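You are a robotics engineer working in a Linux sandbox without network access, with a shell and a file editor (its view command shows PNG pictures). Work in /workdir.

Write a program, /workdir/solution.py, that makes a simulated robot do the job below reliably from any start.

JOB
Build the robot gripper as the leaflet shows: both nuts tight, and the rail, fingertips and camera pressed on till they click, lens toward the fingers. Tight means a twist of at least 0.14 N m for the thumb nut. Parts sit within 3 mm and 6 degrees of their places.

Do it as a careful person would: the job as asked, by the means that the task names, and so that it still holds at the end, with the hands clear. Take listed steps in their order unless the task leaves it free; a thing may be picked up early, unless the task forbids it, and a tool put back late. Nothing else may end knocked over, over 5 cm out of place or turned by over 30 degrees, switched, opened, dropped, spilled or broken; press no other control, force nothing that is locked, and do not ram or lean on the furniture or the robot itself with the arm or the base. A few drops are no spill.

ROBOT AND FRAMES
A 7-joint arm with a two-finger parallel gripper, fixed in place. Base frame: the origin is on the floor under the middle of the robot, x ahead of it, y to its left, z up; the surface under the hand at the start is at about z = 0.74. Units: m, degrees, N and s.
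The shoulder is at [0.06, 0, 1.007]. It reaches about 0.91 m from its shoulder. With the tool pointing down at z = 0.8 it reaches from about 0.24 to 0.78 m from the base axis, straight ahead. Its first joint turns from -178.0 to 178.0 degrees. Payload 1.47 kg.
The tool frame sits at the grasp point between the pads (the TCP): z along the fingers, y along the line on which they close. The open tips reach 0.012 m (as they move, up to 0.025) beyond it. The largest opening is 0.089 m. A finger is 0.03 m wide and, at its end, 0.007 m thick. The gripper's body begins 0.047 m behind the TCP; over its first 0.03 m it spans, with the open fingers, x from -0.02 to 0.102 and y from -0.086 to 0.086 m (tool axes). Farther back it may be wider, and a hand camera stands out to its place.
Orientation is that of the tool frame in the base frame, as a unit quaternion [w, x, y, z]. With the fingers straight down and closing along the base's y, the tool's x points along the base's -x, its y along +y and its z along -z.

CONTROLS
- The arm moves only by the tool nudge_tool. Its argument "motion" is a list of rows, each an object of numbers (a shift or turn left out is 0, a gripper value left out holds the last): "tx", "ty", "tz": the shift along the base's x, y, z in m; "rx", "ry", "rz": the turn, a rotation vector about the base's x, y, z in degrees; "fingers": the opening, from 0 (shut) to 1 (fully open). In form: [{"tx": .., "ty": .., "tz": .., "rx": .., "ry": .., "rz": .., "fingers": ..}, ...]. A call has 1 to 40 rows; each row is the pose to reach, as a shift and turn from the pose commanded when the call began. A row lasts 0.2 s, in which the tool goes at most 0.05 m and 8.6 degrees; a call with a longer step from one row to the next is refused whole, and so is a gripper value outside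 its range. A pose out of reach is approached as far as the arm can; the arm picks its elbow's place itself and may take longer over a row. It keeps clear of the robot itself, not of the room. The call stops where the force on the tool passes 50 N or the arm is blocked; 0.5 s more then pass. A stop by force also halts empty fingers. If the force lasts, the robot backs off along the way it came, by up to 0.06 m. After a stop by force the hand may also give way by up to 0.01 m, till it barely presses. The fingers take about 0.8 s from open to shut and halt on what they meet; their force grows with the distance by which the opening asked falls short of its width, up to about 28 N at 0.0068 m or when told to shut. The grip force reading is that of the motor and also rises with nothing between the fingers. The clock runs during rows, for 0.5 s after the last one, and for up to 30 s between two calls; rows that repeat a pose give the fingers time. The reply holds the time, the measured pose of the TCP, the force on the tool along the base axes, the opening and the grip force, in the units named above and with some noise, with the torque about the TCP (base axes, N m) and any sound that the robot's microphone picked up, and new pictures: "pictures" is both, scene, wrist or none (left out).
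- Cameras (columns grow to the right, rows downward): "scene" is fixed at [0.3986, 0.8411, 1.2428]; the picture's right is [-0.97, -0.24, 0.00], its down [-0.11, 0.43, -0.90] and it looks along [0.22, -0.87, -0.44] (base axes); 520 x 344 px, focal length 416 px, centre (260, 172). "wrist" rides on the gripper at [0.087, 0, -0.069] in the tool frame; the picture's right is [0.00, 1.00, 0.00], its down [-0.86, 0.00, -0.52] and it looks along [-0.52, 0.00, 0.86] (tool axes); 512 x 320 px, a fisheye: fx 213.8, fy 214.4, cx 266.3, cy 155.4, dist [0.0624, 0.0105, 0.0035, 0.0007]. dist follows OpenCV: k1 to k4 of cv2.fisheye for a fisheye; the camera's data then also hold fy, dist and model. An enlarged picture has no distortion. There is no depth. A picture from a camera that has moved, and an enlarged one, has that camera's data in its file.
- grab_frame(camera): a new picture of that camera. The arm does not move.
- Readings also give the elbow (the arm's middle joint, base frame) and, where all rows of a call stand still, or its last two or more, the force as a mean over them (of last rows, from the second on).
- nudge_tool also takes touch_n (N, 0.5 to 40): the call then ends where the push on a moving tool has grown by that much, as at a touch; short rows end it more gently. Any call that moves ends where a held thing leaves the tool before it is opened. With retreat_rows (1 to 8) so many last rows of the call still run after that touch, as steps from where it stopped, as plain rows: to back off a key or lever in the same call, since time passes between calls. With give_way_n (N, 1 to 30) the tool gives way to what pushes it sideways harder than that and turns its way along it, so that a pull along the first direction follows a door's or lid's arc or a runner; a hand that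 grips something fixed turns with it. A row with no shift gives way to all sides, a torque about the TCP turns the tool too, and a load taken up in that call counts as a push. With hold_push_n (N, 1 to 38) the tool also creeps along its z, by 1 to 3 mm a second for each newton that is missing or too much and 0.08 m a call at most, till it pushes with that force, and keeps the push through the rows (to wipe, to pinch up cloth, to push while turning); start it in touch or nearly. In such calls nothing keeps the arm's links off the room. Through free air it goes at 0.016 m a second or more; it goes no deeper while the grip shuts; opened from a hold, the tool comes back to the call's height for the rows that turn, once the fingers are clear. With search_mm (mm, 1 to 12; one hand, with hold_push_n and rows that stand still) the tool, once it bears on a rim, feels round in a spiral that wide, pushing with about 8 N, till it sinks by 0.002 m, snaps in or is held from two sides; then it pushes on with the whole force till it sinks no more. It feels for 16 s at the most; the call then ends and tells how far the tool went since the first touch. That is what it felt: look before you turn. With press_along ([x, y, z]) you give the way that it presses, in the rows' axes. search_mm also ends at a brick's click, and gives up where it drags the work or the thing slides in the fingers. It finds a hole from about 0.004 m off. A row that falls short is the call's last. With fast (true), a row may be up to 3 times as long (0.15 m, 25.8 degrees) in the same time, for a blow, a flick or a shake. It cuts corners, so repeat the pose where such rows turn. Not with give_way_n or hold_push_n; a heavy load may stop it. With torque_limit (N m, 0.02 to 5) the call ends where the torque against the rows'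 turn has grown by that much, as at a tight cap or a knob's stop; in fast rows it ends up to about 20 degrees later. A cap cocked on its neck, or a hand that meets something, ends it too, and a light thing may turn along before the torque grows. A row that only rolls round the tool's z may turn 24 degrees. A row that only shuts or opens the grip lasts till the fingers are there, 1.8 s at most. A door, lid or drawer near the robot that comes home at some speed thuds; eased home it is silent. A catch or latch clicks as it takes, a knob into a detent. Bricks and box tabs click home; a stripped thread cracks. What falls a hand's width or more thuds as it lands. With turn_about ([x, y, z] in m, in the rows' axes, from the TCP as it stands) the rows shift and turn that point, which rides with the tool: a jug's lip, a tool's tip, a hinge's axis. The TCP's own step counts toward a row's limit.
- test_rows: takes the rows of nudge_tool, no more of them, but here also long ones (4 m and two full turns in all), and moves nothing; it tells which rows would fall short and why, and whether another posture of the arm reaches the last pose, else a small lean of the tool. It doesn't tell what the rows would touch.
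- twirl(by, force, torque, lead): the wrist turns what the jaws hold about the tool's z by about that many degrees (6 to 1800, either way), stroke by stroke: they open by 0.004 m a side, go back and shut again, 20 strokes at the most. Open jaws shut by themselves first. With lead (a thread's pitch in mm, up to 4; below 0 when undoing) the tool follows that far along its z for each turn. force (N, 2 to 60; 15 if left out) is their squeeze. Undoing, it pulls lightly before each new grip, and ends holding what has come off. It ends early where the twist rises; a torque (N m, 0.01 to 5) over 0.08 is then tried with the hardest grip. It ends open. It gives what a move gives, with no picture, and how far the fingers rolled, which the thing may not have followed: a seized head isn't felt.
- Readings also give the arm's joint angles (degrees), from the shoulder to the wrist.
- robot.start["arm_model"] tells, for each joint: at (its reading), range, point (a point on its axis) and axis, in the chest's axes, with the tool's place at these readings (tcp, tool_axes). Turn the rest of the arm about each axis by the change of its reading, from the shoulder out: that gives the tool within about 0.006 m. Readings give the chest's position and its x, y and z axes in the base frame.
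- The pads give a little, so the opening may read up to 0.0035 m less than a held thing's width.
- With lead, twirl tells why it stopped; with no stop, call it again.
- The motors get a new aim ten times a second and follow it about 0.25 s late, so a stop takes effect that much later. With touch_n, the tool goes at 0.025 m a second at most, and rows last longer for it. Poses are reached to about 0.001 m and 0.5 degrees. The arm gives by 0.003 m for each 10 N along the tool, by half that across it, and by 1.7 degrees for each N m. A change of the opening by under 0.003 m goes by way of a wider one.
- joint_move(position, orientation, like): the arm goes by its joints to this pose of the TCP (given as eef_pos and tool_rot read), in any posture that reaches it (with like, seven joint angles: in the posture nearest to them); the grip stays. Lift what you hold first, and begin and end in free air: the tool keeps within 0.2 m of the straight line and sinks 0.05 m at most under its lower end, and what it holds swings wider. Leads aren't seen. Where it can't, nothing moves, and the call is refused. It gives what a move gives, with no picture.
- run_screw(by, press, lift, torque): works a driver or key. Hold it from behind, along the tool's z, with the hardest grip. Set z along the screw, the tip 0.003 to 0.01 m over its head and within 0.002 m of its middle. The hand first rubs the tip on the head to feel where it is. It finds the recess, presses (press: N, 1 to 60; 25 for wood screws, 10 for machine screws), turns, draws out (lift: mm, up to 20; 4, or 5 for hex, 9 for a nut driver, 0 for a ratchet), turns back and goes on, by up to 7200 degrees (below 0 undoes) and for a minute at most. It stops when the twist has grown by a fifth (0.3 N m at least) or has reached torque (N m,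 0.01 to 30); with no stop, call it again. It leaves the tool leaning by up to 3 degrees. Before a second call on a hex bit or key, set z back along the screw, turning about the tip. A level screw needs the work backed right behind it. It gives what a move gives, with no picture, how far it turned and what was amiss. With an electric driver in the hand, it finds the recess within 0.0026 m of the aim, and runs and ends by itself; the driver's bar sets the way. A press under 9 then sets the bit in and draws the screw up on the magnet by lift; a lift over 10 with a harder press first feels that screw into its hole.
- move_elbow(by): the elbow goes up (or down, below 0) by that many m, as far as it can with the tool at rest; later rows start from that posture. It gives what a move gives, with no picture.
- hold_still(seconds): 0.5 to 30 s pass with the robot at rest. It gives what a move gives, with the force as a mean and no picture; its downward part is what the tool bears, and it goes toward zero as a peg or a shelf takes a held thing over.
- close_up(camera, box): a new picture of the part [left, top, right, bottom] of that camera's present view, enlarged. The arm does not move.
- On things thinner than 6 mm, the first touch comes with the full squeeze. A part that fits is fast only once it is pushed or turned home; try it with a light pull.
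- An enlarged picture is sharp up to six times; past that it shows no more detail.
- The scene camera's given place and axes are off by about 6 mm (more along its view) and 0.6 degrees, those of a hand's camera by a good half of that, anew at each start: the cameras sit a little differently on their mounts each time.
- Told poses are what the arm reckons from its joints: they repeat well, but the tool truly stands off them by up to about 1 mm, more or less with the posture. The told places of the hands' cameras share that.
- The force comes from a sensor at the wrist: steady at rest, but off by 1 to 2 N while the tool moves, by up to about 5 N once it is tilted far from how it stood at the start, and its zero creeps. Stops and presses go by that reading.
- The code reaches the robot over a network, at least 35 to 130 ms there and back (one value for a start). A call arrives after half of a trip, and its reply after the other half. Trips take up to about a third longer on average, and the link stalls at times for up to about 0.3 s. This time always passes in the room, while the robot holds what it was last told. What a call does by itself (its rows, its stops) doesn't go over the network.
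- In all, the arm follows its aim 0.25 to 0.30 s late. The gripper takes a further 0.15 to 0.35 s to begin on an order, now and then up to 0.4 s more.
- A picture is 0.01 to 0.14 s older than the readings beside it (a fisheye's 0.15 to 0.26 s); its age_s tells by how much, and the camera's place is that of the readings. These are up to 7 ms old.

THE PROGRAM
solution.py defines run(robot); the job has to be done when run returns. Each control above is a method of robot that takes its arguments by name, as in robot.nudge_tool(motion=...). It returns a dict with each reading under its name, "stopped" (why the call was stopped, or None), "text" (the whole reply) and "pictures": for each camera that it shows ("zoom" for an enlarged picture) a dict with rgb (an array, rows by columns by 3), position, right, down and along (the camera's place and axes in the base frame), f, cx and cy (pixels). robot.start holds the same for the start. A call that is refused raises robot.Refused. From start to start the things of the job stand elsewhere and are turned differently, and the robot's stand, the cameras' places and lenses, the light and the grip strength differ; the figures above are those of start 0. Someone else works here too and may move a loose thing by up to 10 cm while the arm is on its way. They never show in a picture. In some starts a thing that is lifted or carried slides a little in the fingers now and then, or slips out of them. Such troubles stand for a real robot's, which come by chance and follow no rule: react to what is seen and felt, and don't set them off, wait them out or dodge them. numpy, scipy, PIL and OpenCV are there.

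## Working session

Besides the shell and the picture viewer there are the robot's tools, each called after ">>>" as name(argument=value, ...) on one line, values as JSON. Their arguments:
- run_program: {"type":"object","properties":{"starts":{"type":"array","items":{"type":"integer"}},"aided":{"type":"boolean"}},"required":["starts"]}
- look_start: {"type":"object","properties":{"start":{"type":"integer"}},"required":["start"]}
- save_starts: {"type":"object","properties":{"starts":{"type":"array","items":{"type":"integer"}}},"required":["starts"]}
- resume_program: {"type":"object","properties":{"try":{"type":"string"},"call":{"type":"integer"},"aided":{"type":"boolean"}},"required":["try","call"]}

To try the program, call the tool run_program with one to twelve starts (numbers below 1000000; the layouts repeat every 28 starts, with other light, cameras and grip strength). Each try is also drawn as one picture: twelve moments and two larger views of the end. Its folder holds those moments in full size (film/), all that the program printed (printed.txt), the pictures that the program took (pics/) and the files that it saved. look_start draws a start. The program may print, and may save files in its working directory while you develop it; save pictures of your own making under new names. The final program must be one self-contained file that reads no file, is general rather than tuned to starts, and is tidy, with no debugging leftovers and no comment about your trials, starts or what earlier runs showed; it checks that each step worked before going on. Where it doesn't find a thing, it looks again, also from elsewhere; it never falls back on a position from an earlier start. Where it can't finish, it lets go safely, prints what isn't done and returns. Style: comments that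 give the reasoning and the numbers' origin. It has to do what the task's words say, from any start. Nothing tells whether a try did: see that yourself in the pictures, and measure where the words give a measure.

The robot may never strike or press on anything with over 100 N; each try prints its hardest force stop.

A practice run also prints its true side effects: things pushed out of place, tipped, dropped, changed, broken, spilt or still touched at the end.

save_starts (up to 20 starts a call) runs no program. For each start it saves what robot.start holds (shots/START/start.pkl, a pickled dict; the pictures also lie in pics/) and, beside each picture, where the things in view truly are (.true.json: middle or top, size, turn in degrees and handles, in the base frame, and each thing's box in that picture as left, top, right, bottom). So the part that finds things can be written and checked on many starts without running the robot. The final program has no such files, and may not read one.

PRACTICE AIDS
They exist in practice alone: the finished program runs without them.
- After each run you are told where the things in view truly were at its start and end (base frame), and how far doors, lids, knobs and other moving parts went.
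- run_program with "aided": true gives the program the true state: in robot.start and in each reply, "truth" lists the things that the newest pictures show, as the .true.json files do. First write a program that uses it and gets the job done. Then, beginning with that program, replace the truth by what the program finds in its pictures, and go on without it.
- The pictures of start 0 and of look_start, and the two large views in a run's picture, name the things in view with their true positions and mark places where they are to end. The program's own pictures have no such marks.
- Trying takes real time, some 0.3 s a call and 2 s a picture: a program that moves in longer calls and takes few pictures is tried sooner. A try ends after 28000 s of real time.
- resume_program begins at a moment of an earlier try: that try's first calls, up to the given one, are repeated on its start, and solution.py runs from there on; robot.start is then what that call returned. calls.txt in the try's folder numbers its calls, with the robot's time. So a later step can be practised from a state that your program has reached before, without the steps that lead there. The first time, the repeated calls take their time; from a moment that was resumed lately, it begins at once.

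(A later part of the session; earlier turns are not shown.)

```bash
cd /workdir; ls runs/005_start0/pics; cat > /tmp/leaf.py <<'E'
import cv2,glob,json,numpy as np
fs=sorted(glob.glob('runs/005_start0/pics/*zoom.png'))
# stitch in one virtual pinhole camera
al=np.array([0.87,0.0,-0.5]); al/=np.linalg.norm(al); rt=np.array([0,-1.,0]); dn=np.cross(al,rt)
W,H,f=2600,2000,1350
u,v=np.meshgrid(np.arange(W)-W/2,np.arange(H)-H/2)
d=(u[...,None]*rt+v[...,None]*dn+f*al).astype(np.float32)
acc=np.zeros((H,W,3),np.float32);ws=np.zeros((H,W),np.float32)
for p in fs:
    j=json.load(open(p[:-3]+'json')); im=cv2.imread(p)
    z=d@np.array(j['along'],np.float32); x=(d@np.array(j['right'],np.float32))/z*j['f']+j['cx']; y=(d@np.array(j['down'],np.float32))/z*j['f']+j['cy']
    w=np.clip(np.minimum(np.minimum(x,511-x),np.minimum(y,511-y)),0,None)*(z>0)
    acc+=cv2.remap(im,x.astype(np.float32)-.5,y.astype(np.float32)-.5,cv2.INTER_CUBIC)*w[...,None]; ws+=w
o=(acc/np.maximum(ws,1e-6)[...,None]*1.3).clip(0,255).astype(np.uint8)
cv2.imwrite('/tmp/leaf.png',o); cv2.imwrite('/tmp/leaf_s.png',cv2.resize(o,None,fx=.5,fy=.5,interpolation=cv2.INTER_AREA))
E
python3 /tmp/leaf.py
```

```text
000_scene.json
000_scene.png
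000_wrist.json
000_wrist.png
002_wrist.json
002_wrist.png
003_zoom.json
003_zoom.png
004_zoom.json
004_zoom.png
005_zoom.json
005_zoom.png
006_zoom.json
006_zoom.png
007_zoom.json
007_zoom.png
008_zoom.json
008_zoom.png
009_zoom.json
009_zoom.png
010_zoom.json
010_zoom.png
011_zoom.json
011_zoom.png
012_zoom.json
012_zoom.png
013_zoom.json
013_zoom.png
014_zoom.json
014_zoom.png
015_zoom.json
015_zoom.png
016_zoom.json
016_zoom.png
017_zoom.json
017_zoom.png
018_zoom.json
018_zoom.png
019_zoom.json
019_zoom.png
020_zoom.json
020_zoom.png
021_zoom.json
021_zoom.png
022_zoom.json
022_zoom.png
```

View /tmp/leaf_s.png

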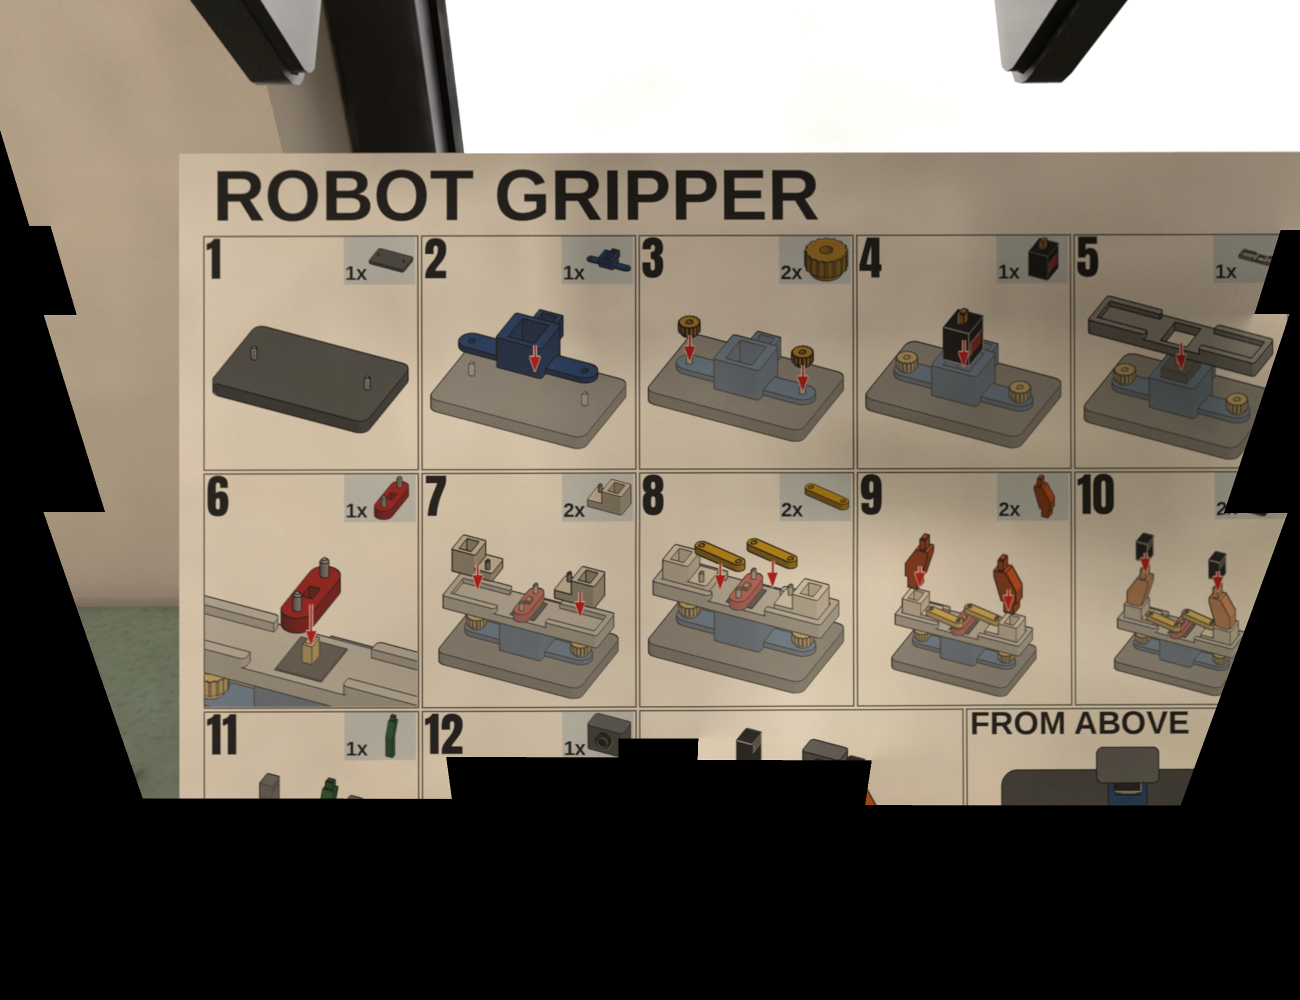

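```bash
cd /workdir; cat > solution.py <<'E'
import numpy as np, cv2, os
from scipy.spatial.transform import Rotation as Rot
def R_of(q): return Rot.from_quat([q[1],q[2],q[3],q[0]]).as_matrix()
def q_of(R):
    q=Rot.from_matrix(R).as_quat(); return [q[3],q[0],q[1],q[2]]
def run(robot):
    R=Rot.from_euler('y',-35,degrees=True).as_matrix()@np.diag([-1,1,-1.])
    r=robot.joint_move(position=[0.78,0.0,0.95],orientation=q_of(R)); print(r['text'])
    r=robot.grab_frame(camera='wrist'); print(r['text'])
    for y in (0,65,130):
      for x in range(70,420,68):
        r=robot.close_up(camera='wrist',box=[x,y,x+85,y+85])
E
```

```text
(no output)
```

>>> run_program(starts=[0])

```text
start 0: the program ran to its end; ended at 5 s after 20 calls; force stops 0; side effects: none; picture: runs/006_start0/film.png
truly, at the start (base frame, m): mounting foot middle [0.646, 0.016, 0.755], turned 0.0 degrees; palm housing middle [0.336, 0.1, 0.758], turned 27.0 degrees; servo motor middle [0.467, 0.319, 0.767], turned -43.0 degrees; servo crank middle [0.861, 0.309, 0.75], turned 68.0 degrees; finger slider middle [0.506, -0.119, 0.754], turned -147.0 degrees; drive link middle [0.405, -0.04, 0.744], turned -173.0 degrees; gripper finger middle [0.463, -0.214, 0.75], turned 6.0 degrees; finger slider middle [0.595, -0.236, 0.754], turned -161.0 degrees; drive link middle [0.646, -0.155, 0.744], turned 18.0 degrees; gripper finger middle [0.552, -0.368, 0.75], turned 140.0 degrees; camera post middle [0.733, -0.236, 0.791], turned -95.0 degrees; thumb nut middle [0.567, -0.083, 0.747], turned -2.0 degrees; thumb nut middle [0.452, 0.045, 0.747], turned -164.0 degrees; slide rail middle [0.665, 0.202, 0.748], turned -51.0 degrees; rubber fingertip middle [0.627, -0.37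, 0.756], turned 49.0 degrees; rubber fingertip middle [0.719, -0.384, 0.756], turned -53.0 degrees
truly, at the end (base frame, m): mounting foot middle [0.646, 0.016, 0.755], turned 0.0 degrees; palm housing middle [0.336, 0.1, 0.758], turned 27.0 degrees; servo motor middle [0.467, 0.319, 0.767], turned -43.0 degrees; servo crank middle [0.861, 0.309, 0.75], turned 68.0 degrees; finger slider middle [0.506, -0.119, 0.754], turned -147.0 degrees; drive link middle [0.405, -0.04, 0.744], turned -173.0 degrees; gripper finger middle [0.463, -0.214, 0.75], turned 6.0 degrees; finger slider middle [0.595, -0.236, 0.754], turned -161.0 degrees; drive link middle [0.646, -0.155, 0.744], turned 18.0 degrees; gripper finger middle [0.552, -0.368, 0.75], turned 140.0 degrees; camera post middle [0.733, -0.236, 0.791], turned -95.0 degrees; thumb nut middle [0.567, -0.083, 0.747], turned -2.0 degrees; thumb nut middle [0.452, 0.045, 0.747], turned -164.0 degrees; slide rail middle [0.665, 0.202, 0.748], turned -51.0 degrees; rubber fingertip middle [0.627, -0.37, 0.756], turned 49.0 degrees; rubber fingertip middle [0.719, -0.384, 0.756], turned -53.0 degrees
t: 2.9
eef_pos: [0.7797, 0.0, 0.9496]
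tool_rot: [0.301, 0.001, 0.954, 0.002]
ft_force: [0.7, 0.7, -0.4]
ft_torque: [-0.14, 0.08, -0.05]
finger_gap: 0.0889
grip_force: 0.0
joint angles: [-33.4, 36.7, 40.5, 92.2, -43.7, 27.9, -152.5]
elbow: [0.252, -0.0861, 1.2178]
chest position: [0.0001, 0.0001, 1.0071]
chest axes: [[1.0, -0.0001, -0.0001], [0.0001, 1.0, 0.0], [0.0001, 0.0, 1.0]]
taken
```

```bash
cd /workdir; cp /tmp/leaf.png /tmp/leafA.png; sed -i 's/005_start0/006_start0/; s/al=np.array(\[0.87,0.0,-0.5\])/al=np.array([0.87,0.0,-0.5])/; s/W,H,f=2600,2000,1350/W,H,f=3000,2400,1300/' /tmp/leaf.py; python3 /tmp/leaf.py
```

```text
(no output)
```

View /tmp/leaf_s.png

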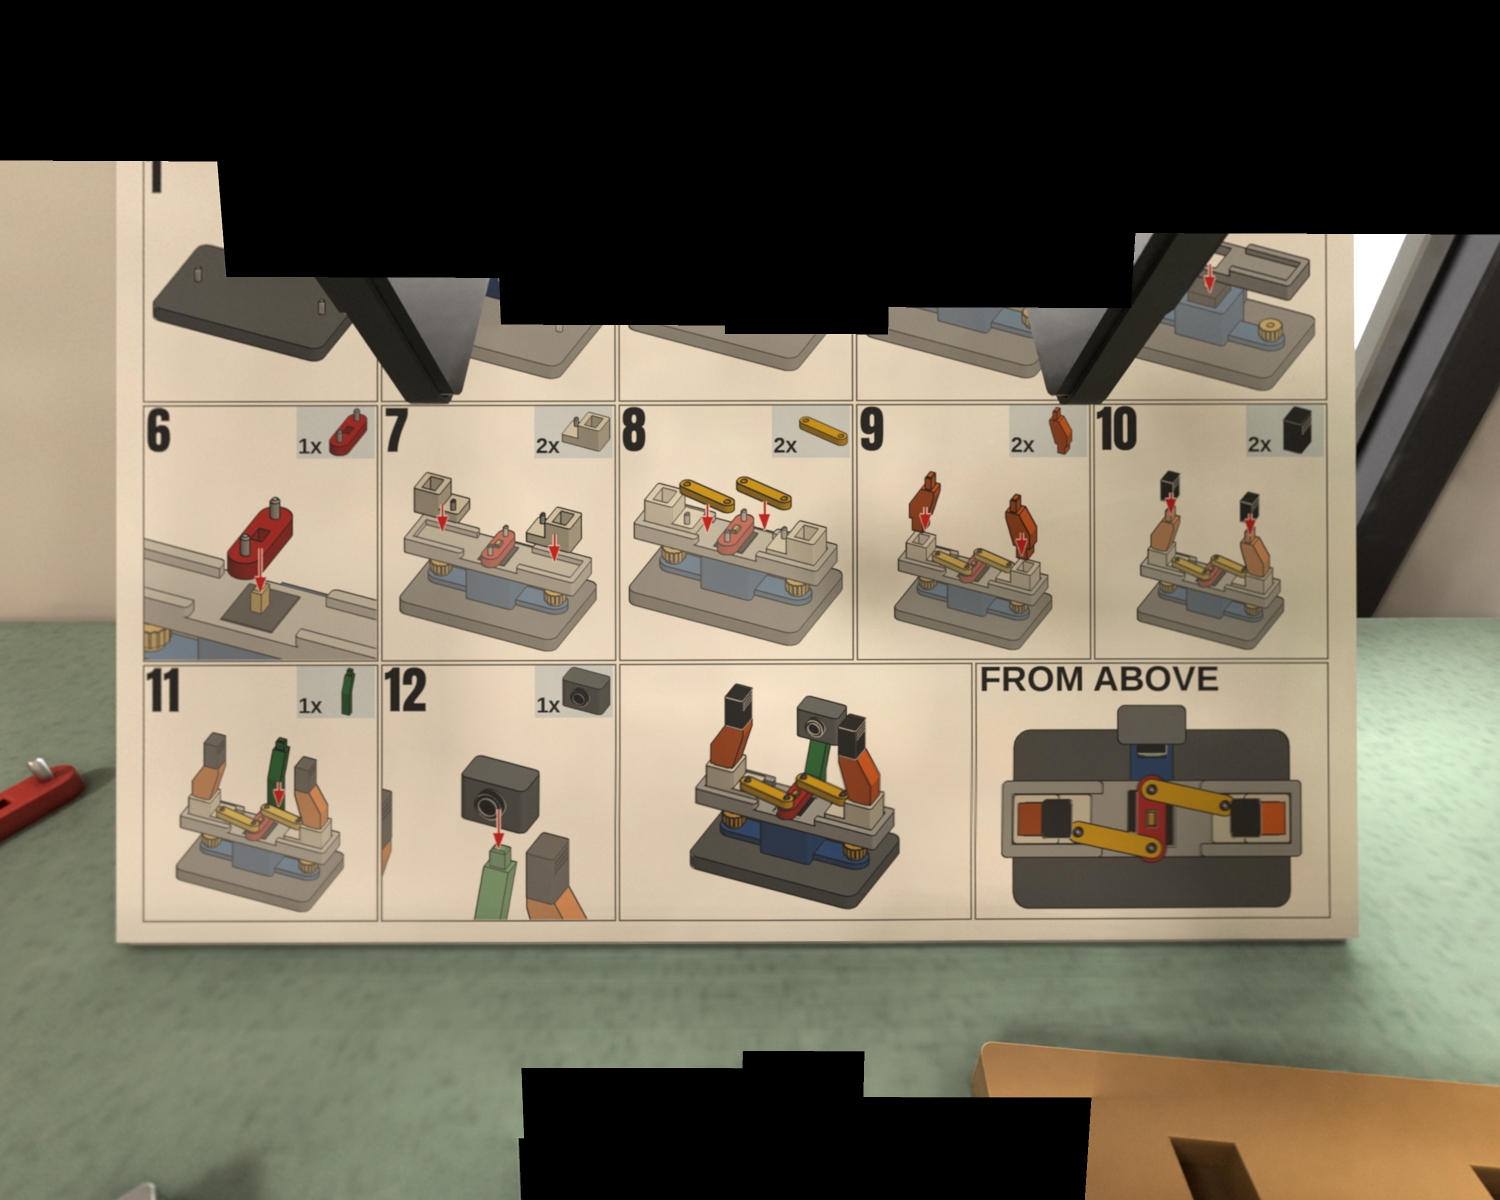

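```bash
cd /workdir; mkdir -p dev; cp /tmp/leaf.png dev/leafB.png; cp /tmp/leafA.png dev/leafA.png; python3 -c "
import cv2,numpy as np
b=cv2.imread('dev/leafB.png');a=cv2.imread('dev/leafA.png')
cv2.imwrite('/tmp/a.png',cv2.resize(b[1320:1850,1330:2680],None,fx=1.2,fy=1.2,interpolation=cv2.INTER_CUBIC))
cv2.imwrite('/tmp/b.png',cv2.resize(a[470:940,840:2560],None,fx=1.0,fy=1.0,interpolation=cv2.INTER_CUBIC))
"
```

```text
(no output)
```

View /tmp/a.png

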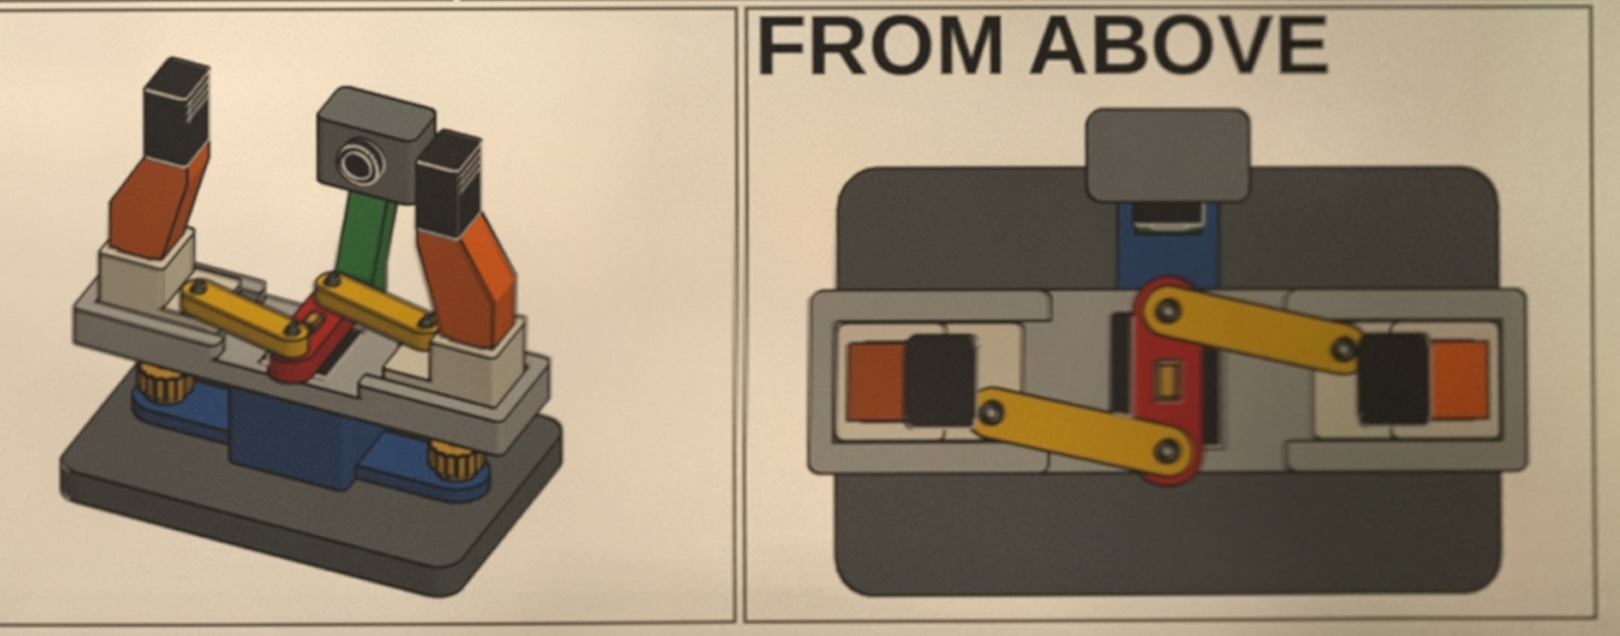

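View /tmp/b.png

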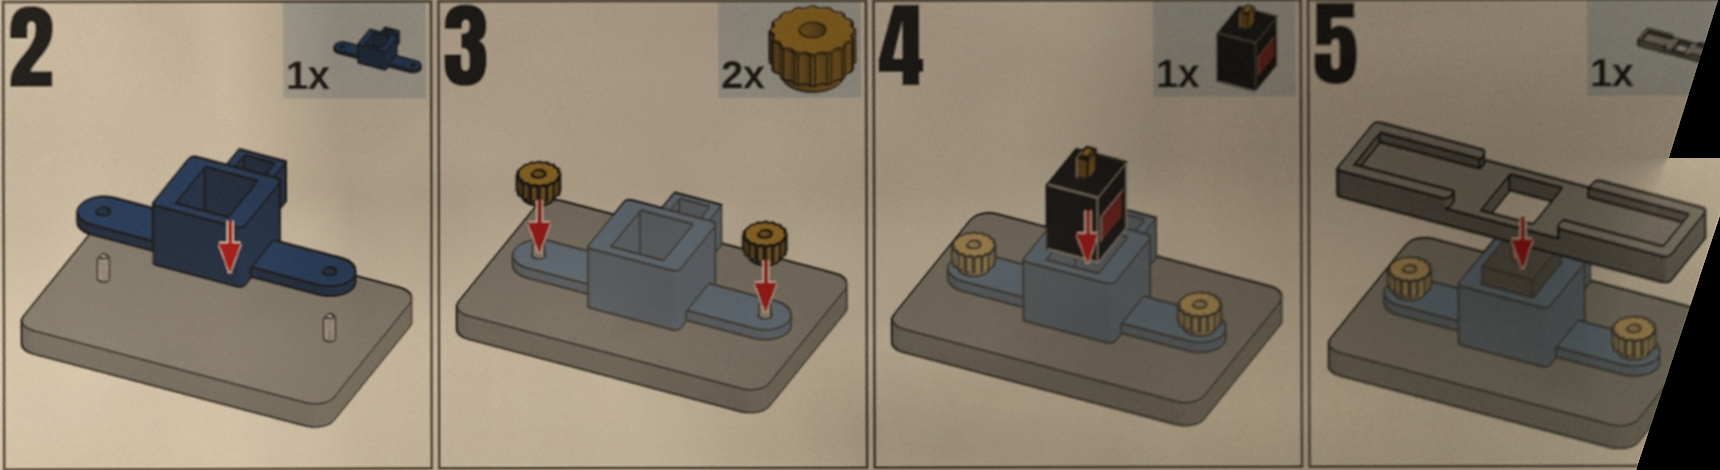

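```bash
cd /workdir
cat > /tmp/t.py <<'E'
import json,glob,collections,numpy as np
for i in range(28):
    th={}
    for c in ('scene','wrist'):
        for t in json.load(open(f'shots/{i}/pics/000_{c}.true.json'))['things']:
            th[(t['name'],tuple(t['centre']))]=t
    o=[]
    for k,t in th.items():
        x,y,_=k[1]; r=np.hypot(x-.06,y)
        if r>0.70: o.append(f"{k[0].split()[-1]} {r:.2f}/{(t['yaw']-np.degrees(np.arctan2(y,x-.06))+180)%360-180:.0f}")
    print(i,', '.join(o))
E
python3 /tmp/t.py
cat > solution.py <<'E'
import numpy as np, cv2, os, pickle
from scipy.spatial.transform import Rotation as Rot
def R_of(q): return Rot.from_quat([q[1],q[2],q[3],q[0]]).as_matrix()
def q_of(R):
    q=Rot.from_matrix(R).as_quat(); return [float(v) for v in (q[3],q[0],q[1],q[2])]
def Rz(a): return Rot.from_euler('z',a,degrees=True).as_matrix()
def Ry(a): return Rot.from_euler('y',a,degrees=True).as_matrix()
DOWN=np.diag([1.,-1,-1])
CAM=np.array([0.087,0,-0.069])
def fish(p,X):
    d=X-p['position']; x,y,z=d@p['right'],d@p['down'],d@p['along']
    r=np.hypot(x,y)+1e-12; t=np.arctan2(r,z); k=p['dist']; td=t*(1+k[0]*t**2+k[1]*t**4+k[2]*t**6+k[3]*t**8)
    return np.array([p['cx']+p['f']*td*x/r,p['cy']+p['fy']*td*y/r])
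def run(robot):
    T=list(robot.start['truth']); print(T[0])
    seen=set(); log=[]
    T.append(dict(name='wrist camera',centre=CAMPOS,size=[.042,.03,.03],yaw=0))
    for t in T:
        n=t['name']; c=np.array(t['centre'])
        if n in seen: continue
        seen.add(n)
        size=np.linalg.norm(t['size'])
        dist=max(0.17,size*1.2)
        if n=='camera post': dist=0.21
        az0=np.degrees(np.arctan2(c[1],c[0]-.06))
        for az,el in ((180,0),(0,45),(110,50),(-110,50),(170,55)):
            # camera on side az, el degrees off vertical
            R=Rz(az0+az)@Ry(el-31.2)@DOWN
            al=R@np.array([-0.518,0,0.855])
            pos=c-al*dist-R@CAM
            if pos[2]<0.80: pos=pos-al*(0.80-pos[2])/(-al[2])
            if el==0: pos=pos-al*0.0
            try:
                r=robot.joint_move(position=[float(v) for v in pos],orientation=q_of(R))
            except robot.Refused as e:
                print(n,az,el,'refused',e); continue
            r=robot.hold_still(seconds=0.5)
            p=dict(robot.start['pictures']['wrist']); Rm=R_of(r['tool_rot']); pm=np.array(r['eef_pos'])
            d=np.linalg.norm(c-(pm+Rm@CAM)); h=max(42,214*size*0.55/d)
            z=robot.close_up(camera='wrist',box=[int(266-h),int(155-h),int(266+h),int(155+h)])
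            log.append(dict(name=n,t=t,pic=z['pictures']['zoom'],r={k:v for k,v in r.items() if k not in('pictures','text')}))
            r=robot.nudge_tool(motion=[dict(tz=0.04),dict(tz=0.08),dict(tz=0.12)])
    pickle.dump(log,open('log.pkl','wb'))
E
python3 - <<'E'
import json
for i in range(28):
    for c in ('scene','wrist'):
        for t in json.load(open(f'/workdir/shots/{i}/pics/000_{c}.true.json'))['things']:
            if t['name']=='wrist camera': print(i,c,t)
E
```

```text
0 crank 0.86/47, post 0.71/-76, fingertip 0.76/-23
1 link 0.72/-5, nut 0.77/125, rail 0.78/-127, fingertip 0.80/-66
2 crank 0.73/43, rail 0.81/162, fingertip 0.71/-5
3 motor 0.70/111, slider 0.70/5, post 0.71/-80, nut 0.72/62
4 motor 0.88/115, post 0.78/-76, nut 0.75/-12
5 motor 0.72/-93, fingertip 0.71/140
6 motor 0.83/-45, slider 0.72/-36, post 0.80/-80, nut 0.74/-77, rail 0.81/-102
7 motor 0.73/121, link 0.85/-142, post 0.72/-71
8 slider 0.71/-132, rail 0.76/-111
9 post 0.73/-72, nut 0.74/-167, nut 0.79/-99, fingertip 0.70/-88
10 post 0.71/-73, rail 0.73/-109, fingertip 0.77/48
11 crank 0.72/53, link 0.84/152, post 0.75/-68, nut 0.82/-152
12 crank 0.72/46, finger 0.71/120, post 0.73/-69, rail 0.74/-50
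13 link 0.76/-28, post 0.71/-67, fingertip 0.80/-9
14 housing 0.75/-14, motor 0.75/53, finger 0.71/167, post 0.71/-75, nut 0.85/-40
15 motor 0.80/-18, link 0.71/-14, finger 0.71/28, post 0.81/-66
16 slider 0.76/54, finger 0.80/-66, post 0.78/-64
17 post 0.72/-72, rail 0.82/169
18 motor 0.81/14, link 0.71/-141, finger 0.79/-88, post 0.79/-67
19 slider 0.76/98, post 0.70/-77, nut 0.71/-179, rail 0.74/-131, fingertip 0.76/-166
20 slider 0.72/110, link 0.80/-146, post 0.84/-55, nut 0.79/11, rail 0.82/-109
21 slider 0.79/-96, post 0.76/-63
22 housing 0.71/121, post 0.71/-59, rail 0.70/-106
23 motor 0.83/-76, finger 0.79/165, post 0.71/-73, nut 0.74/-162
24 housing 0.74/-3, motor 0.83/95, crank 0.72/96, slider 0.74/-151, rail 0.85/61
25 motor 0.79/123, link 0.81/-175, post 0.75/-70, rail 0.70/63
26 link 0.74/-178, finger 0.72/-11, slider 0.76/-40, post 0.86/-59, rail 0.72/1, fingertip 0.76/4, fingertip 0.70/179
27 link 0.71/153, finger 0.78/-36, rail 0.74/-113
13 scene {'name': 'wrist camera', 'centre': [0.451, -0.357, 0.755], 'size': [0.042, 0.03, 0.03], 'yaw': 5.0, 'tilt': 0, 'foot_top_z': [0.74, 0.77], 'box': [323, 170, 334, 180]}
13 wrist {'name': 'wrist camera', 'centre': [0.451, -0.357, 0.755], 'size': [0.042, 0.03, 0.03], 'yaw': 5.0, 'tilt': 0, 'foot_top_z': [0.74, 0.77], 'box': [17, 154, 37, 175]}
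17 scene {'name': 'wrist camera', 'centre': [0.638, -0.113, 0.755], 'size': [0.042, 0.03, 0.03], 'yaw': 145.0, 'tilt': 0, 'foot_top_z': [0.74, 0.77], 'box': [292, 179, 304, 193]}
17 wrist {'name': 'wrist camera', 'centre': [0.638, -0.113, 0.755], 'size': [0.042, 0.03, 0.03], 'yaw': 145.0, 'tilt': 0, 'foot_top_z': [0.74, 0.77], 'box': [134, 170, 152, 191]}
```

```bash
cd /workdir; python3 - <<'E'
s=open('solution.py').read()
s=s.replace("T.append(dict(name='wrist camera',centre=CAMPOS,size=[.042,.03,.03],yaw=0))","""T=TRUE
    T.sort(key=lambda t:np.hypot(t['centre'][0]-.06,t['centre'][1]))""")
s=s.replace("((180,0),(0,45)","((0,0),(0,45)")
import json
th={}
for c in ('scene','wrist'):
    for t in json.load(open(f'shots/13/pics/000_{c}.true.json'))['things']:
        th[(t['name'],tuple(t['centre']))]=t
s=s.replace("def run(","TRUE="+repr(list(th.values()))+"\ndef run(")
s=s.replace("if pos[2]<0.80: pos=pos-al*(0.80-pos[2])/(-al[2])","zm=0.87 if n=='camera post' else 0.815\n            if pos[2]<zm: pos=pos-al*(zm-pos[2])/(-al[2])")
open('solution.py','w').write(s)
print([ (t['name'],t['centre'],t['yaw']) for t in th.values()])
E
```

```text
[('mounting foot', [0.572, 0.06, 0.755], 89.0), ('palm housing', [0.408, 0.059, 0.758], 57.0), ('servo motor', [0.694, 0.069, 0.767], -171.0), ('servo crank', [0.535, 0.244, 0.75], -130.0), ('finger slider', [0.614, -0.421, 0.754], 158.0), ('drive link', [0.727, -0.369, 0.744], -57.0), ('gripper finger', [0.485, -0.259, 0.75], 34.0), ('finger slider', [0.579, -0.192, 0.754], 91.0), ('drive link', [0.44, -0.145, 0.744], 13.0), ('gripper finger', [0.631, -0.325, 0.75], -2.0), ('camera post', [0.717, -0.278, 0.791], -90.0), ('thumb nut', [0.472, 0.268, 0.747], -120.0), ('slide rail', [0.634, 0.259, 0.748], -85.0), ('rubber fingertip',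 [0.809, -0.275, 0.756], -29.0), ('rubber fingertip', [0.639, -0.117, 0.756], 172.0), ('wrist camera', [0.451, -0.357, 0.755], 5.0)]
```

>>> run_program(starts=[13], aided=true)

```text
start 13: the program ran to its end; ended at 326 s after 234 calls; force stops 0; side effects: none; picture: runs/007_start13/film.png
truly, at the start (base frame, m): mounting foot middle [0.572, 0.06, 0.755], turned 89.0 degrees; palm housing middle [0.408, 0.059, 0.758], turned 57.0 degrees; servo motor middle [0.694, 0.069, 0.767], turned -171.0 degrees; servo crank middle [0.535, 0.244, 0.75], turned -130.0 degrees; finger slider middle [0.614, -0.421, 0.754], turned 158.0 degrees; drive link middle [0.727, -0.369, 0.744], turned -57.0 degrees; gripper finger middle [0.485, -0.259, 0.75], turned 34.0 degrees; finger slider middle [0.579, -0.192, 0.754], turned 91.0 degrees; drive link middle [0.44, -0.145, 0.744], turned 13.0 degrees; gripper finger middle [0.631, -0.325, 0.75], turned -2.0 degrees; camera post middle [0.717, -0.278, 0.791], turned -90.0 degrees; thumb nut middle [0.472, 0.268, 0.747], turned -120.0 degrees; slide rail middle [0.634, 0.259, 0.748], turned -85.0 degrees; rubber fingertip middle [0.809, -0.275, 0.756], turned -29.0 degrees; rubber fingertip middle [0.639, -0.117, 0.756], turned 172.0 degrees; wrist camera middle [0.451, -0.357, 0.755], turned 5.0 degrees
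truly, at the end (base frame, m): mounting foot middle [0.572, 0.06, 0.755], turned 89.0 degrees; palm housing middle [0.408, 0.059, 0.758], turned 57.0 degrees; servo motor middle [0.694, 0.069, 0.767], turned -171.0 degrees; servo crank middle [0.535, 0.244, 0.75], turned -130.0 degrees; finger slider middle [0.614, -0.421, 0.754], turned 158.0 degrees; drive link middle [0.727, -0.369, 0.744], turned -57.0 degrees; gripper finger middle [0.485, -0.259, 0.75], turned 34.0 degrees; finger slider middle [0.579, -0.192, 0.754], turned 91.0 degrees; drive link middle [0.44, -0.145, 0.744], turned 13.0 degrees; gripper finger middle [0.631, -0.325, 0.75], turned -2.0 degrees; camera post middle [0.717, -0.278, 0.791], turned -90.0 degrees; thumb nut middle [0.74, 0.024, 0.747], turned -110.0 degrees; thumb nut middle [0.472, 0.268, 0.747], turned -120.0 degrees; slide rail middle [0.634, 0.259, 0.748], turned -85.0 degrees; rubber fingertip middle [0.809, -0.275, 0.756], turned -29.0 degrees; rubber fingertip middle [0.639, -0.117, 0.756], turned 172.0 degrees
{'name': 'mounting foot', 'centre': [0.572, 0.06, 0.755], 'size': [0.17, 0.11, 0.03], 'yaw': 89.0, 'tilt': 0, 'foot_top_z': [0.74, 0.77]}
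slide rail 0 45 refused it found no way there; nothing moved
camera post 0 45 refused it found no way there; nothing moved
```

```bash
cd /workdir; ls runs; ls runs/*start13
```

```text
002_start1
004_start0
005_start0
006_start0
007_start13
calls.txt
film
film.png
log.pkl
pics
printed.txt
solution.py
```

```bash
cd /workdir; cat > /tmp/v.py <<'E'
import pickle,cv2,numpy as np,collections
L=pickle.load(open('runs/007_start13/log.pkl','rb'))
D=collections.OrderedDict()
for i,l in enumerate(L): D.setdefault(l['name'],[]).append(i)
print(D)
for n,ix in D.items():
    ims=[]
    for i in ix:
        a=L[i]['pic']['rgb'][:,:,::-1].copy(); a=(255*(a/255.)**0.7).astype(np.uint8); cv2.putText(a,str(i),(5,20),0,.7,(0,0,255),2); ims.append(a)
    ims+=[np.zeros_like(ims[0])]*(6-len(ims))
    cv2.imwrite('/tmp/p_'+n.split()[-1]+'.png',np.vstack([np.hstack(ims[:3]),np.hstack(ims[3:])]))
print({k:v for k,v in L[0]['pic'].items() if k!='rgb'},L[0]['r'])
E
python3 /tmp/v.py
```

```text
OrderedDict({'palm housing': [0, 1, 2, 3, 4], 'drive link': [5, 6, 7, 8, 9], 'thumb nut': [10, 11, 12, 13, 14], 'gripper finger': [15, 16, 17, 18, 19], 'mounting foot': [20, 21, 22, 23, 24], 'wrist camera': [25, 26, 27, 28, 29], 'servo crank': [30, 31, 32, 33, 34], 'finger slider': [35, 36, 37, 38, 39], 'rubber fingertip': [40, 41, 42, 43, 44], 'slide rail': [45, 46, 47, 48], 'servo motor': [49, 50, 51, 52, 53], 'camera post': [54, 55, 56, 57]})
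{'position': array([0.4076, 0.0596, 0.9648]), 'right': array([ 0.1689, -0.9857,  0.0011]), 'down': array([-9.857e-01, -1.689e-01, -2.000e-04]), 'along': array([ 4.0e-04, -1.1e-03, -1.0e+00]), 'f': 491.7, 'cx': 258.3, 'cy': 258.4, 'age_s': 0.199} {'stopped': None, 't': 5.6, 'eef_pos': [0.37, 0.0526, 0.8613], 'tool_rot': [-0.022, 0.96, 0.082, 0.268], 'ft_force': [0.0, 0.0, 0.0], 'mean force': [0.03, -0.01, -0.03], 'ft_torque': [-0.04, 0.01, 0.01], 'finger_gap': 0.0888, 'grip_force': 0.1, 'joint angles': [45.6, -52.6, -58.3, 174.9, -85.5, 31.5, 53.2], 'elbow': [-0.0591, -0.1859, 1.207], 'chest position': [-0.0, -0.0001, 1.0069], 'chest axes': [[1.0, 0.0, 0.0], [0.0, 1.0, 0.0], [0.0, 0.0, 1.0]], 'truth': [{'name': 'mounting foot', 'centre': [0.572, 0.06, 0.755], 'size': [0.17, 0.11, 0.03], 'yaw': 89.0, 'tilt': 0, 'foot_top_z': [0.74, 0.77]}, {'name': 'palm housing', 'centre': [0.408, 0.059, 0.758], 'size': [0.15, 0.078, 0.036], 'yaw': 57.0, 'tilt': 0, 'foot_top_z': [0.74, 0.776]}, {'name': 'servo motor', 'centre': [0.694, 0.069, 0.767], 'size': [0.028, 0.034, 0.054], 'yaw': -171.0, 'tilt': 0, 'foot_top_z': [0.74, 0.793]}, {'name': 'servo crank', 'centre': [0.535, 0.244, 0.75], 'size': [0.018, 0.054, 0.021], 'yaw': -130.0, 'tilt': 0, 'foot_top_z': [0.74, 0.761]}, {'name': 'finger slider', 'centre': [0.614, -0.421, 0.754], 'size': [0.048, 0.03, 0.028], 'yaw': 158.0, 'tilt': 0, 'foot_top_z': [0.74, 0.768]}, {'name': 'drive link', 'centre': [0.727, -0.369, 0.744], 'size': [0.059, 0.013, 0.008], 'yaw': -57.0, 'tilt': 0, 'foot_top_z': [0.74, 0.748]}, {'name': 'gripper finger', 'centre': [0.485, -0.259, 0.75], 'size': [0.033, 0.02, 0.084], 'yaw': 34.0, 'tilt': 90, 'foot_top_z': [0.74, 0.76]}, {'name': 'finger slider', 'centre': [0.579, -0.192, 0.754], 'size': [0.048, 0.03, 0.028],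 'yaw': 91.0, 'tilt': 0, 'foot_top_z': [0.74, 0.768]}, {'name': 'drive link', 'centre': [0.44, -0.145, 0.744], 'size': [0.059, 0.013, 0.008], 'yaw': 13.0, 'tilt': 0, 'foot_top_z': [0.74, 0.748]}, {'name': 'gripper finger', 'centre': [0.631, -0.325, 0.75], 'size': [0.033, 0.02, 0.084], 'yaw': -2.0, 'tilt': 90, 'foot_top_z': [0.74, 0.76]}, {'name': 'camera post', 'centre': [0.717, -0.278, 0.791], 'size': [0.016, 0.026, 0.094], 'yaw': -90.0, 'tilt': 0, 'foot_top_z': [0.744, 0.838]}, {'name': 'thumb nut', 'centre': [0.472, 0.268, 0.747], 'size': [0.022, 0.022, 0.014], 'yaw': -120.0, 'tilt': 0, 'foot_top_z': [0.74, 0.754]}, {'name': 'slide rail', 'centre': [0.634, 0.259, 0.748], 'size': [0.184, 0.047, 0.016], 'yaw': -85.0, 'tilt': 0, 'foot_top_z': [0.74, 0.756]}, {'name': 'rubber fingertip', 'centre': [0.809, -0.275, 0.756], 'size': [0.018, 0.024, 0.032], 'yaw': -29.0, 'tilt': 0, 'foot_top_z': [0.74, 0.772]}, {'name': 'rubber fingertip', 'centre': [0.639, -0.117, 0.756], 'size': [0.018, 0.024, 0.032], 'yaw': 172.0, 'tilt': 0, 'foot_top_z': [0.74, 0.772]}, {'name': 'wrist camera', 'centre': [0.451, -0.357, 0.755], 'size': [0.042, 0.03, 0.03], 'yaw': 5.0, 'tilt': 0, 'foot_top_z': [0.74, 0.77]}]}
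```

View /tmp/p_housing.png

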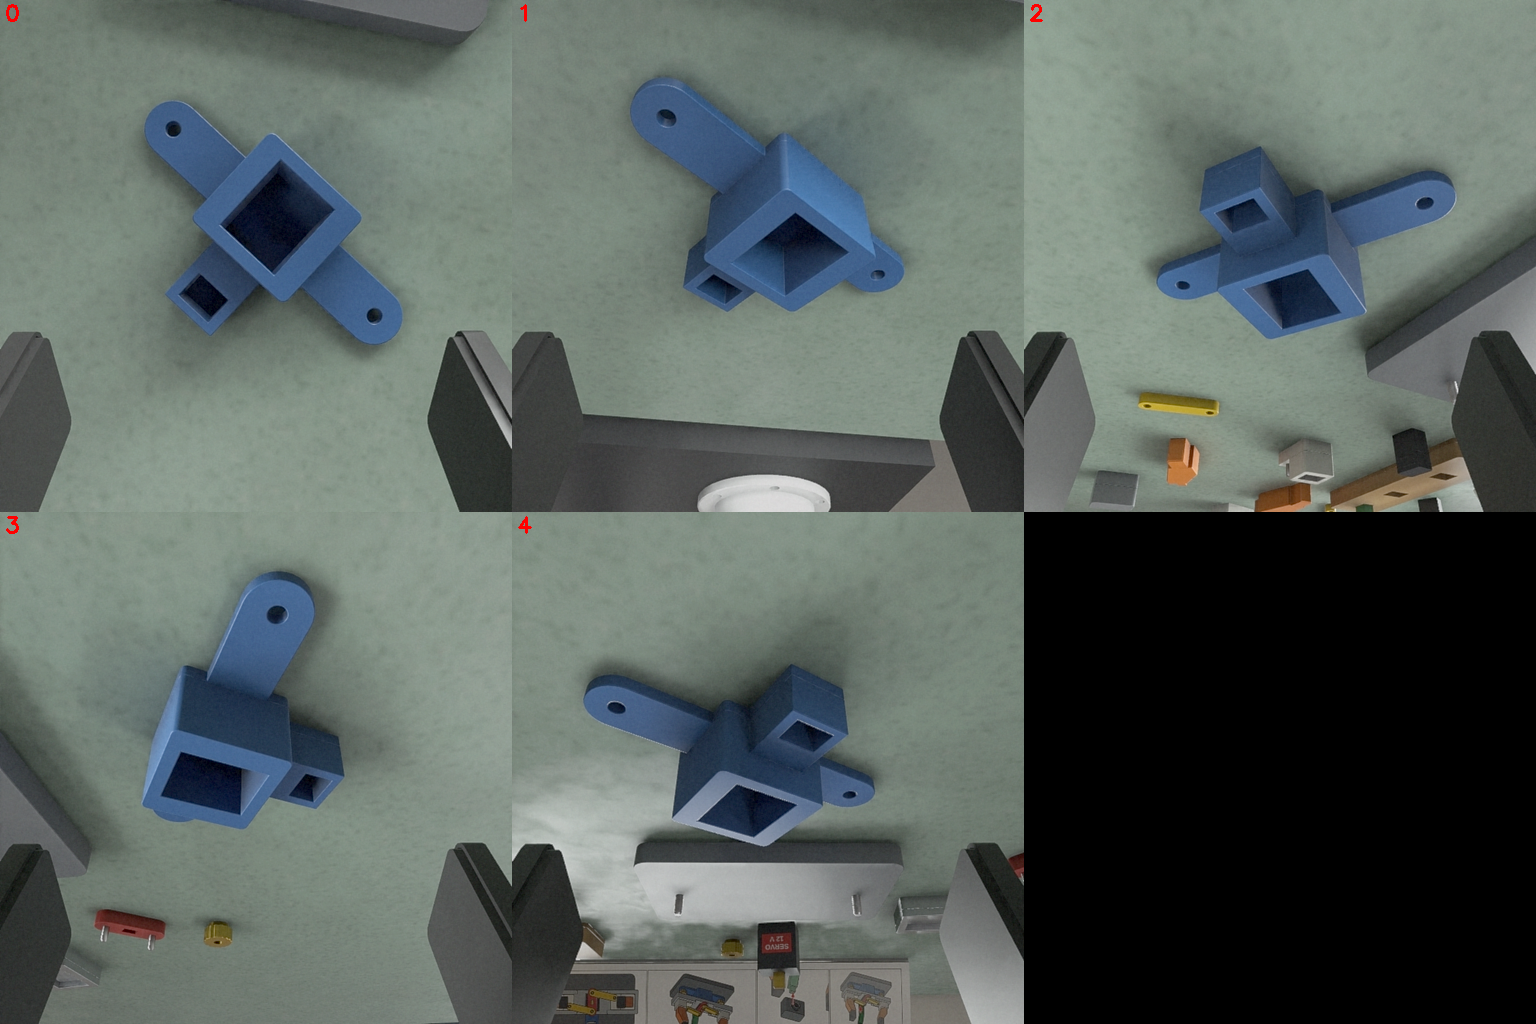

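View /tmp/p_finger.png

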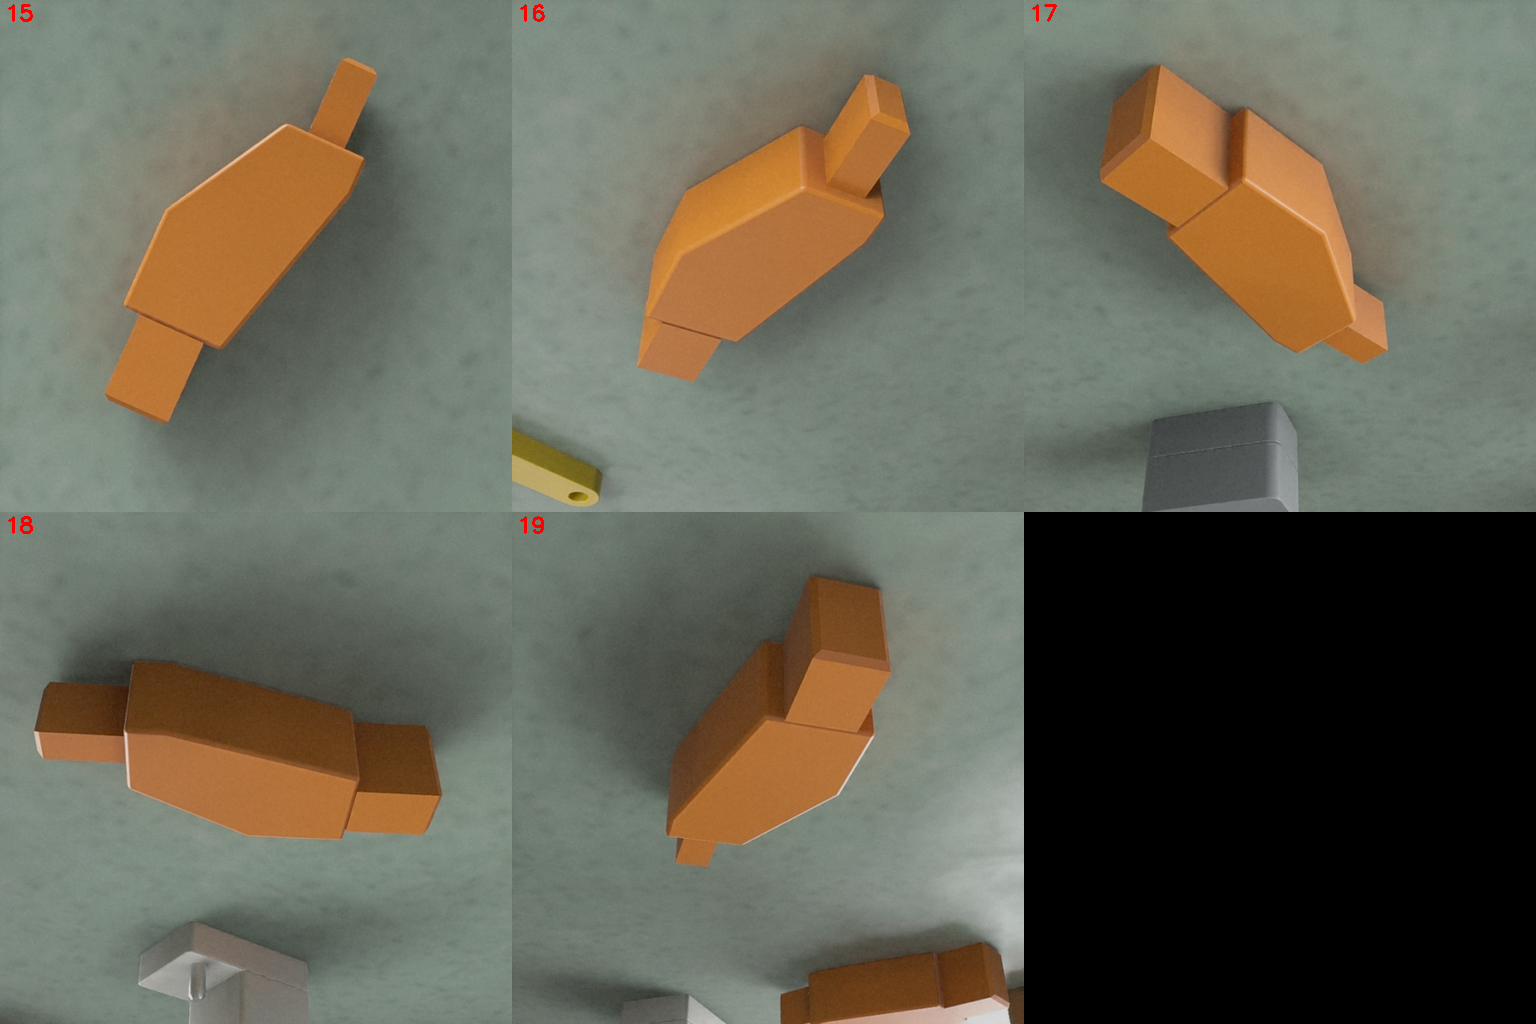

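```bash
cd /workdir; cat > /tmp/v.py <<'E'
import pickle,cv2,numpy as np,sys
L=pickle.load(open('runs/007_start13/log.pkl','rb'))
def sheet(name,rows,crop):
    R=[]
    for ix in rows:
        ims=[]
        for i in ix:
            a=L[i]['pic']['rgb'][:,:,::-1].copy(); a=(255*(a/255.)**0.6).astype(np.uint8)[256-crop:256+crop,256-crop:256+crop].copy(); cv2.putText(a,str(i),(5,20),0,.7,(0,0,255),2); ims.append(a)
        R.append(np.hstack(ims))
    cv2.imwrite(name,np.vstack(R))
sheet('/tmp/a.png',[range(5,10),range(30,35),range(35,40),range(25,30)],180)
sheet('/tmp/b.png',[range(10,15),range(40,45),range(49,54)],170)
sheet('/tmp/c.png',[range(45,49),range(54,58),range(20,24)],230)
E
python3 /tmp/v.py
```

```text
(no output)
```

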